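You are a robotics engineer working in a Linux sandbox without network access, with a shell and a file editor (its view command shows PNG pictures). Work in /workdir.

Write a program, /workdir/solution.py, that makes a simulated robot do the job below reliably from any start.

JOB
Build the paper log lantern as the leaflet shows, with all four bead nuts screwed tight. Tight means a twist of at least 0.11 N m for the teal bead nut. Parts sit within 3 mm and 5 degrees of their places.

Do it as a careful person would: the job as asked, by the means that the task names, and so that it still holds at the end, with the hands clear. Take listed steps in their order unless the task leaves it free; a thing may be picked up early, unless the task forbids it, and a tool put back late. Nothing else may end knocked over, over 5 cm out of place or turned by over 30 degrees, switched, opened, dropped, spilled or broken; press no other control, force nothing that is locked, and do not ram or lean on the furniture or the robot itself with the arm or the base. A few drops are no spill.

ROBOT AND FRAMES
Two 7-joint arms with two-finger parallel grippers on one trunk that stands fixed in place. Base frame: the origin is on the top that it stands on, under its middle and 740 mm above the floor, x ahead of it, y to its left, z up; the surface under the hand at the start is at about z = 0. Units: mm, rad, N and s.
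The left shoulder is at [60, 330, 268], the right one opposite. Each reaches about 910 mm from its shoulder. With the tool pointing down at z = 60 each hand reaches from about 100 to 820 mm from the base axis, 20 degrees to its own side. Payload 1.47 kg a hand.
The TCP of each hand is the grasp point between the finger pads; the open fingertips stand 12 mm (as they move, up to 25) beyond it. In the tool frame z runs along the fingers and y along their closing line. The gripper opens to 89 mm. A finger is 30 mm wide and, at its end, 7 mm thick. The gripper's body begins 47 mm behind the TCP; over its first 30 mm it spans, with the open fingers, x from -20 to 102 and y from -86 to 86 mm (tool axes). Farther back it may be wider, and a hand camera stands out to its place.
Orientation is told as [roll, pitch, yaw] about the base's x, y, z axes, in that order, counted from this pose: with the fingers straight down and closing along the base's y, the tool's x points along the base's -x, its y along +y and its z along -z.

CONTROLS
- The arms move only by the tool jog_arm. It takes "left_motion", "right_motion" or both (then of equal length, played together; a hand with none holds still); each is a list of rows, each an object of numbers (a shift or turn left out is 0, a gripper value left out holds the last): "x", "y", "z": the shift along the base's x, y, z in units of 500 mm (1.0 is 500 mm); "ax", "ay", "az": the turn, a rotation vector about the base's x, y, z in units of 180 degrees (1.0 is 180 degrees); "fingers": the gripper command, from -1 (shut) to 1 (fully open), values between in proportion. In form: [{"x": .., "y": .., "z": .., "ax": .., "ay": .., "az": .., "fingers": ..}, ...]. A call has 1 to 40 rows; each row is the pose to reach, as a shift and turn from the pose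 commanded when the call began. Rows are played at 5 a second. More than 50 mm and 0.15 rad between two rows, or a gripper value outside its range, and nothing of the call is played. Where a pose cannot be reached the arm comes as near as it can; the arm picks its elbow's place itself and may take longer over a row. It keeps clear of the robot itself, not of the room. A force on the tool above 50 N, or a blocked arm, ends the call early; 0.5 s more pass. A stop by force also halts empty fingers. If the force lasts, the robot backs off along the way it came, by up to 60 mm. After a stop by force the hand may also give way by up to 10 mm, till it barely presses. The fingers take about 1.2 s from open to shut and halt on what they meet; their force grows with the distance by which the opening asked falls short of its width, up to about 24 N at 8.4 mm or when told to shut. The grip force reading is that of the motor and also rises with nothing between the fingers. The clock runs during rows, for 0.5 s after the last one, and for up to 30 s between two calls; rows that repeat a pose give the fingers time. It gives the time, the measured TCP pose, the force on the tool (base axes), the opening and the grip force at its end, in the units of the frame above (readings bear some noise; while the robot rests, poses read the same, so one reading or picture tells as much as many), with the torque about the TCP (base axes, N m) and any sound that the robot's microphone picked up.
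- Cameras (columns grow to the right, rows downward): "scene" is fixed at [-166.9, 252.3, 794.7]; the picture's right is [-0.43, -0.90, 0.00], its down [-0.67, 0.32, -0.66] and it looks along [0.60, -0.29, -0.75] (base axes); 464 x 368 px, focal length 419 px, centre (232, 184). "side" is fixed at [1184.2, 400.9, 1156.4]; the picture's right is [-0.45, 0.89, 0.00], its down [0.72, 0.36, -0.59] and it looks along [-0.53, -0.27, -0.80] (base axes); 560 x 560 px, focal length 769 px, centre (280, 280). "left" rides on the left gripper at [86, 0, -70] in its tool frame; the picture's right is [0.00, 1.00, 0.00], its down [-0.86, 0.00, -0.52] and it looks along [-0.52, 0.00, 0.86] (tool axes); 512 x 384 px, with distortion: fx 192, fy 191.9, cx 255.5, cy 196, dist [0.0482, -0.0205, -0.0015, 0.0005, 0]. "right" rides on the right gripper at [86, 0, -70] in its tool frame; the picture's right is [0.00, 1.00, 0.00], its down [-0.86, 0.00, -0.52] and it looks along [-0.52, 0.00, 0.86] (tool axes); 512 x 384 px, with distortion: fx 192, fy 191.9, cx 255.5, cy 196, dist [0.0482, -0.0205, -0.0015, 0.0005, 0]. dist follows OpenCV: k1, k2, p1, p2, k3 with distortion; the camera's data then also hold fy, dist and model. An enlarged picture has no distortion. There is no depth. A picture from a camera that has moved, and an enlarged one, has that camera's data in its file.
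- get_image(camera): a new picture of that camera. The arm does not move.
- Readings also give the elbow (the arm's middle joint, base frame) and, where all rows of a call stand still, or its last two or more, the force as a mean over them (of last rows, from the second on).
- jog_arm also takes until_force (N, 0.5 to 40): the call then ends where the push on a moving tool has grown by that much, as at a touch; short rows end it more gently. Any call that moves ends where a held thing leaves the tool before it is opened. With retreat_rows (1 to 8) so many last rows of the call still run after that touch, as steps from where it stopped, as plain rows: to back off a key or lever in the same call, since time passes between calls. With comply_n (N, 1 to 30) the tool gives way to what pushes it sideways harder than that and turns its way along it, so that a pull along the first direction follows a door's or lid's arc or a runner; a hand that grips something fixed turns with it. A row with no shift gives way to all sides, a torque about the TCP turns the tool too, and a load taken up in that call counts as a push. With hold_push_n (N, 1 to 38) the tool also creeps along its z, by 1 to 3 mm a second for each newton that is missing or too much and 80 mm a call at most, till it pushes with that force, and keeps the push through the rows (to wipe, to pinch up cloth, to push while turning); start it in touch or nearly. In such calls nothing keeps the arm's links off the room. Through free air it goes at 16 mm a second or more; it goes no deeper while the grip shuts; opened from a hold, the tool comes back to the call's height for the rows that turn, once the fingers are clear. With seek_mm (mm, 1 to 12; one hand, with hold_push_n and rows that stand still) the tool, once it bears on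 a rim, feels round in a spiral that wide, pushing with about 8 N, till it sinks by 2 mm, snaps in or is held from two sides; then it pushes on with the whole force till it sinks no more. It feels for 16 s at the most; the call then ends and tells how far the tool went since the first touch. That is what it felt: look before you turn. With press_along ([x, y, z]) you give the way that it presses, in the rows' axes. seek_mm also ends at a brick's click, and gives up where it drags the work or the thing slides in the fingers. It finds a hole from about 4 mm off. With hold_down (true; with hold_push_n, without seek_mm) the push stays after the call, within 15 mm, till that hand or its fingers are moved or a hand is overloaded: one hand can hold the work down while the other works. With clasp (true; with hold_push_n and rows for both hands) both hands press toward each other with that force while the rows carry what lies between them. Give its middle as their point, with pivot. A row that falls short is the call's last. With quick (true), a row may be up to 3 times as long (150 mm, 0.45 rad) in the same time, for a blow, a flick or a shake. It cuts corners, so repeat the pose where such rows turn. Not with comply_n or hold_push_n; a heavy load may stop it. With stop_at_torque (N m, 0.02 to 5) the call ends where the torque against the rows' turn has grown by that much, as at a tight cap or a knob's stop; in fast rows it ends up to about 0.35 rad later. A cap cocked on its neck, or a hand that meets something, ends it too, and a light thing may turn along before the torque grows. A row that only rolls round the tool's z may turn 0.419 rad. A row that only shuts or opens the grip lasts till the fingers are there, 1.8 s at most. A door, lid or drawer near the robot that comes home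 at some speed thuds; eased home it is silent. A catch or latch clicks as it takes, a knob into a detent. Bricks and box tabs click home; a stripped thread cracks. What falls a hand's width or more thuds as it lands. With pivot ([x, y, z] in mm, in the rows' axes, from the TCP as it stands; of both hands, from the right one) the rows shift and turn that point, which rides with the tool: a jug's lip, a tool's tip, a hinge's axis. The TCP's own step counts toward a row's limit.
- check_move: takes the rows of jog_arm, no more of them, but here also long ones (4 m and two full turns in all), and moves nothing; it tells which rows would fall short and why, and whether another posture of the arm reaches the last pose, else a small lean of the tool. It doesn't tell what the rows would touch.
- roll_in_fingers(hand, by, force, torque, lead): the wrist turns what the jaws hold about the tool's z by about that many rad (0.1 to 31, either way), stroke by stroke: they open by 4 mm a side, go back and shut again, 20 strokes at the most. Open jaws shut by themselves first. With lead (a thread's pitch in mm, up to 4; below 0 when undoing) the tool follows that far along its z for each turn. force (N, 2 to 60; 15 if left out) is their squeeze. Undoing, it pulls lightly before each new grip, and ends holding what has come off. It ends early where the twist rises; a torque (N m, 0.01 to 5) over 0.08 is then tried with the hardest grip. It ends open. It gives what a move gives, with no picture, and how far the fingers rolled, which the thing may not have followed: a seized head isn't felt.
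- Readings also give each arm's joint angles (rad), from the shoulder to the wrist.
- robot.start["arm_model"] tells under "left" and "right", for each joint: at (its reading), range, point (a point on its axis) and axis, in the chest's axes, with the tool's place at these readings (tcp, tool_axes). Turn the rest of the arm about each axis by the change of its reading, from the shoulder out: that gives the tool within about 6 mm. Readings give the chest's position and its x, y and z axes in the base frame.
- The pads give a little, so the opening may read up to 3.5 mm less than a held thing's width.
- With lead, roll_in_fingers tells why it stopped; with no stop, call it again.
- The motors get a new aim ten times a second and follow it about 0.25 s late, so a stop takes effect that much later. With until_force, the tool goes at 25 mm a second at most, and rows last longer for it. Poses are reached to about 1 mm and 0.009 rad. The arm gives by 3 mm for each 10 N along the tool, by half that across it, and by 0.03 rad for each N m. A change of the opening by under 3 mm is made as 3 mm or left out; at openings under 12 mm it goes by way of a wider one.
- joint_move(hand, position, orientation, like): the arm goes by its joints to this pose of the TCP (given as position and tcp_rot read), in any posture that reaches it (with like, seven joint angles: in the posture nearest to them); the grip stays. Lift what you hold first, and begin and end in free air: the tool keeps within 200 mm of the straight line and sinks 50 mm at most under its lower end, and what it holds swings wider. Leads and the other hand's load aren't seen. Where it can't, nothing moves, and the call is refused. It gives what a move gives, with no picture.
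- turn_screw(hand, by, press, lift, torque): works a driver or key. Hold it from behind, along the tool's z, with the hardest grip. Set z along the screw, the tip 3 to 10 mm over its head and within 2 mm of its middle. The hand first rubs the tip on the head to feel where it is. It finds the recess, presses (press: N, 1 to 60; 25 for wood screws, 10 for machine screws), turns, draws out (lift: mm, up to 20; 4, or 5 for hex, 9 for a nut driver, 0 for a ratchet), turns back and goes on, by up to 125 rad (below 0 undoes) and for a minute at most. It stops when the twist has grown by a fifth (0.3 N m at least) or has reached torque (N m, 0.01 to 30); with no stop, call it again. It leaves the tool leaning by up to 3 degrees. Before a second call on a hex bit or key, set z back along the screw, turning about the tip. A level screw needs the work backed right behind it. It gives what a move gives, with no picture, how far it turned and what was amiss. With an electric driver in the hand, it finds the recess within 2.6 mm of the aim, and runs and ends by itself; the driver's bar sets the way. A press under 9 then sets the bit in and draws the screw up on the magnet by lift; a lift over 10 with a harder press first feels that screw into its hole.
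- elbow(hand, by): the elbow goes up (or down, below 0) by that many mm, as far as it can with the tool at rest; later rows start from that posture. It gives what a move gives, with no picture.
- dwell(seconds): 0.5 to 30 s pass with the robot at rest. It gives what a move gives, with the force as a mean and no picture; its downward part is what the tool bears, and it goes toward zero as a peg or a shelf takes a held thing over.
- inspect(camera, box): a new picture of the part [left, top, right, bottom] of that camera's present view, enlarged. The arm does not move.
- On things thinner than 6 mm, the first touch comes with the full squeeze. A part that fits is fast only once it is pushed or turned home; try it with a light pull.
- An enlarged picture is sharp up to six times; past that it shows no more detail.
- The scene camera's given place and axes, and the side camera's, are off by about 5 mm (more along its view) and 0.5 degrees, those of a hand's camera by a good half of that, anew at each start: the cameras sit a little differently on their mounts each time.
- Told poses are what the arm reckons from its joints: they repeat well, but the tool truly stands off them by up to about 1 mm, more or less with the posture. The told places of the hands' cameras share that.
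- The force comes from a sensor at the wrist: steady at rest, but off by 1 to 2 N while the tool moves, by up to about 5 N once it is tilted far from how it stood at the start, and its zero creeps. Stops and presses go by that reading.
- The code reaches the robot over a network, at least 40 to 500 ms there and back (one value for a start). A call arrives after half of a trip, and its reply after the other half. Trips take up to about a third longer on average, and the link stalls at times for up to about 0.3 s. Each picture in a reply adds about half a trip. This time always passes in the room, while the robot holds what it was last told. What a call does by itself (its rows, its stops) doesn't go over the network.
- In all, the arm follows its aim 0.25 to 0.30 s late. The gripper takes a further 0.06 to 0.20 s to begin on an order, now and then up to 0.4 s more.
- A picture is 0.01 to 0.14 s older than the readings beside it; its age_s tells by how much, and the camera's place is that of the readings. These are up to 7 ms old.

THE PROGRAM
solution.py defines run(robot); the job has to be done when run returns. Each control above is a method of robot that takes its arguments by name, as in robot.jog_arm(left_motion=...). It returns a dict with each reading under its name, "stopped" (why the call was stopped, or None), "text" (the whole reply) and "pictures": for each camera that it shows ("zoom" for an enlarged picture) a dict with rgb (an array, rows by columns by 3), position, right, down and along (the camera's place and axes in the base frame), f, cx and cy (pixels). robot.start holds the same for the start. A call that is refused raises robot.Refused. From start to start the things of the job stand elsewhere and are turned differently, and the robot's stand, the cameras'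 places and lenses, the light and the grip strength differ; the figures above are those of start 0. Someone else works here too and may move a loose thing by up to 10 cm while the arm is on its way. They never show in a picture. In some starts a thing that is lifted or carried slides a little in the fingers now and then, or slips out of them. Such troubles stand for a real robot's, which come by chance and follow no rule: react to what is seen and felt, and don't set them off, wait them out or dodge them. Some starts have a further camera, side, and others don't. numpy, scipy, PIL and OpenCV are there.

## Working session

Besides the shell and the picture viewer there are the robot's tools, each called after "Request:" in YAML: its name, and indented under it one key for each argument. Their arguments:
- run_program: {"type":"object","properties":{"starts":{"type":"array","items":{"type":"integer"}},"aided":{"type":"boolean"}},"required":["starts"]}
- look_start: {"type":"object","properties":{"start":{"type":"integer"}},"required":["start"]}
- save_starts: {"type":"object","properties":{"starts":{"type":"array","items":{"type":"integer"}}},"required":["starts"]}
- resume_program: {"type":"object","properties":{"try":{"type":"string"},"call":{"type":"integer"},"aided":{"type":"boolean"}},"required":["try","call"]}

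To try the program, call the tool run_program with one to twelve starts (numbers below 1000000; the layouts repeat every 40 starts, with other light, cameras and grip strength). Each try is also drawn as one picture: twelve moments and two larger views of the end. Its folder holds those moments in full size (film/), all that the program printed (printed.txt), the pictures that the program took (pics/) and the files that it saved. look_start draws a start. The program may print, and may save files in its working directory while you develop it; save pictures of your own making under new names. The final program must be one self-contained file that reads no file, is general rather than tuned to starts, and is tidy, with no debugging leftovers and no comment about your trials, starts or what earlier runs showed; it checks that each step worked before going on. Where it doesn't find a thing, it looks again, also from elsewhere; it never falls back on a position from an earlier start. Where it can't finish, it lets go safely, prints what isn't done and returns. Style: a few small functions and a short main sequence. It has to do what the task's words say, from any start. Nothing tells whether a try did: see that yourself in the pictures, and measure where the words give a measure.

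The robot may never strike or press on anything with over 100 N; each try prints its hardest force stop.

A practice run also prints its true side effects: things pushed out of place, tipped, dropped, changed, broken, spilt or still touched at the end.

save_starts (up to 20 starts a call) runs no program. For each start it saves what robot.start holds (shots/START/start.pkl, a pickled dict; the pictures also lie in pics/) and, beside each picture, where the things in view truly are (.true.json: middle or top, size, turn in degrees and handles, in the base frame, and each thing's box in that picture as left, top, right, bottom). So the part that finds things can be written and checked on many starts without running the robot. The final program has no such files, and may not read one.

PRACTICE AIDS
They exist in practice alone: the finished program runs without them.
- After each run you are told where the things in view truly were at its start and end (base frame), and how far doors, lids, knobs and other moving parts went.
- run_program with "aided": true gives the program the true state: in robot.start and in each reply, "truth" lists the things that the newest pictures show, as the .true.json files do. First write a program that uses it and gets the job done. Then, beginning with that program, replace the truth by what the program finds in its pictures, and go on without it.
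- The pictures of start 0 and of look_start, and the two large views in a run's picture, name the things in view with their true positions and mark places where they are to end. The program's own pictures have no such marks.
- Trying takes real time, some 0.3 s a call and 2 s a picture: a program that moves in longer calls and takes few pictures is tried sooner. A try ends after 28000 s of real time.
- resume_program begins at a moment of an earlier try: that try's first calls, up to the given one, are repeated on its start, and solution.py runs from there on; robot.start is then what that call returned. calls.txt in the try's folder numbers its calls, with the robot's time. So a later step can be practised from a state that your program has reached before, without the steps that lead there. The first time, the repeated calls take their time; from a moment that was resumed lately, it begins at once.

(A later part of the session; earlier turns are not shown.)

View /tmp/last049.png

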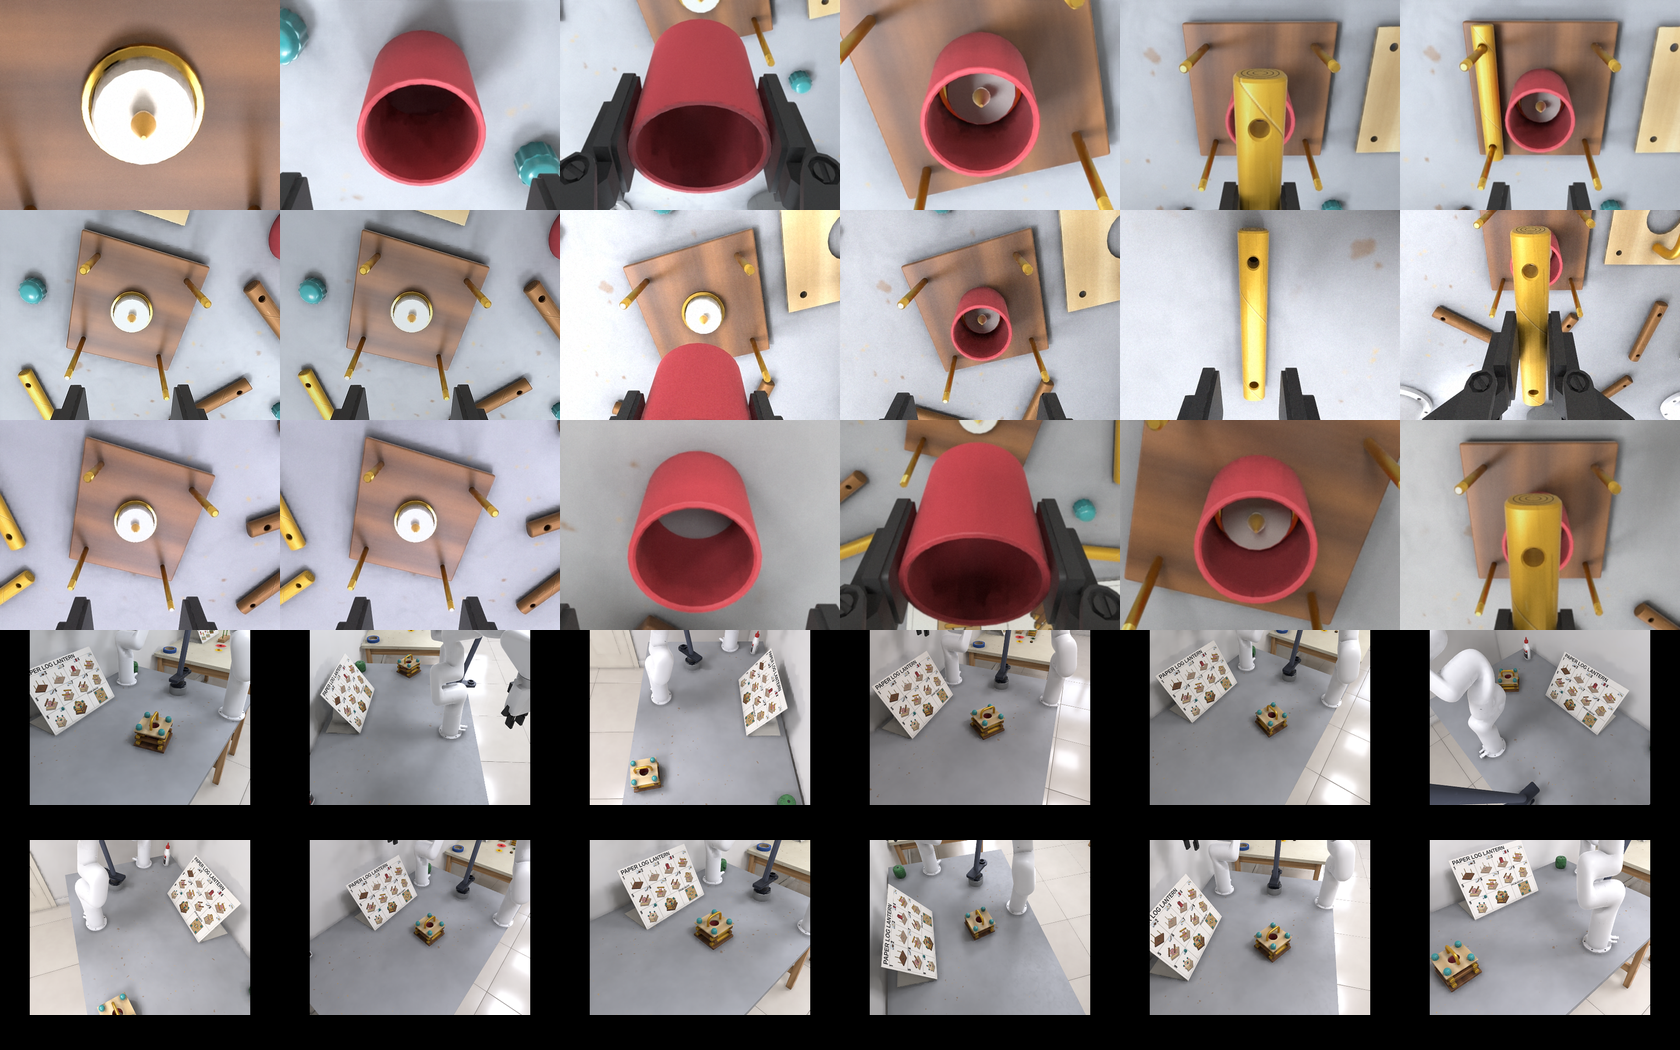

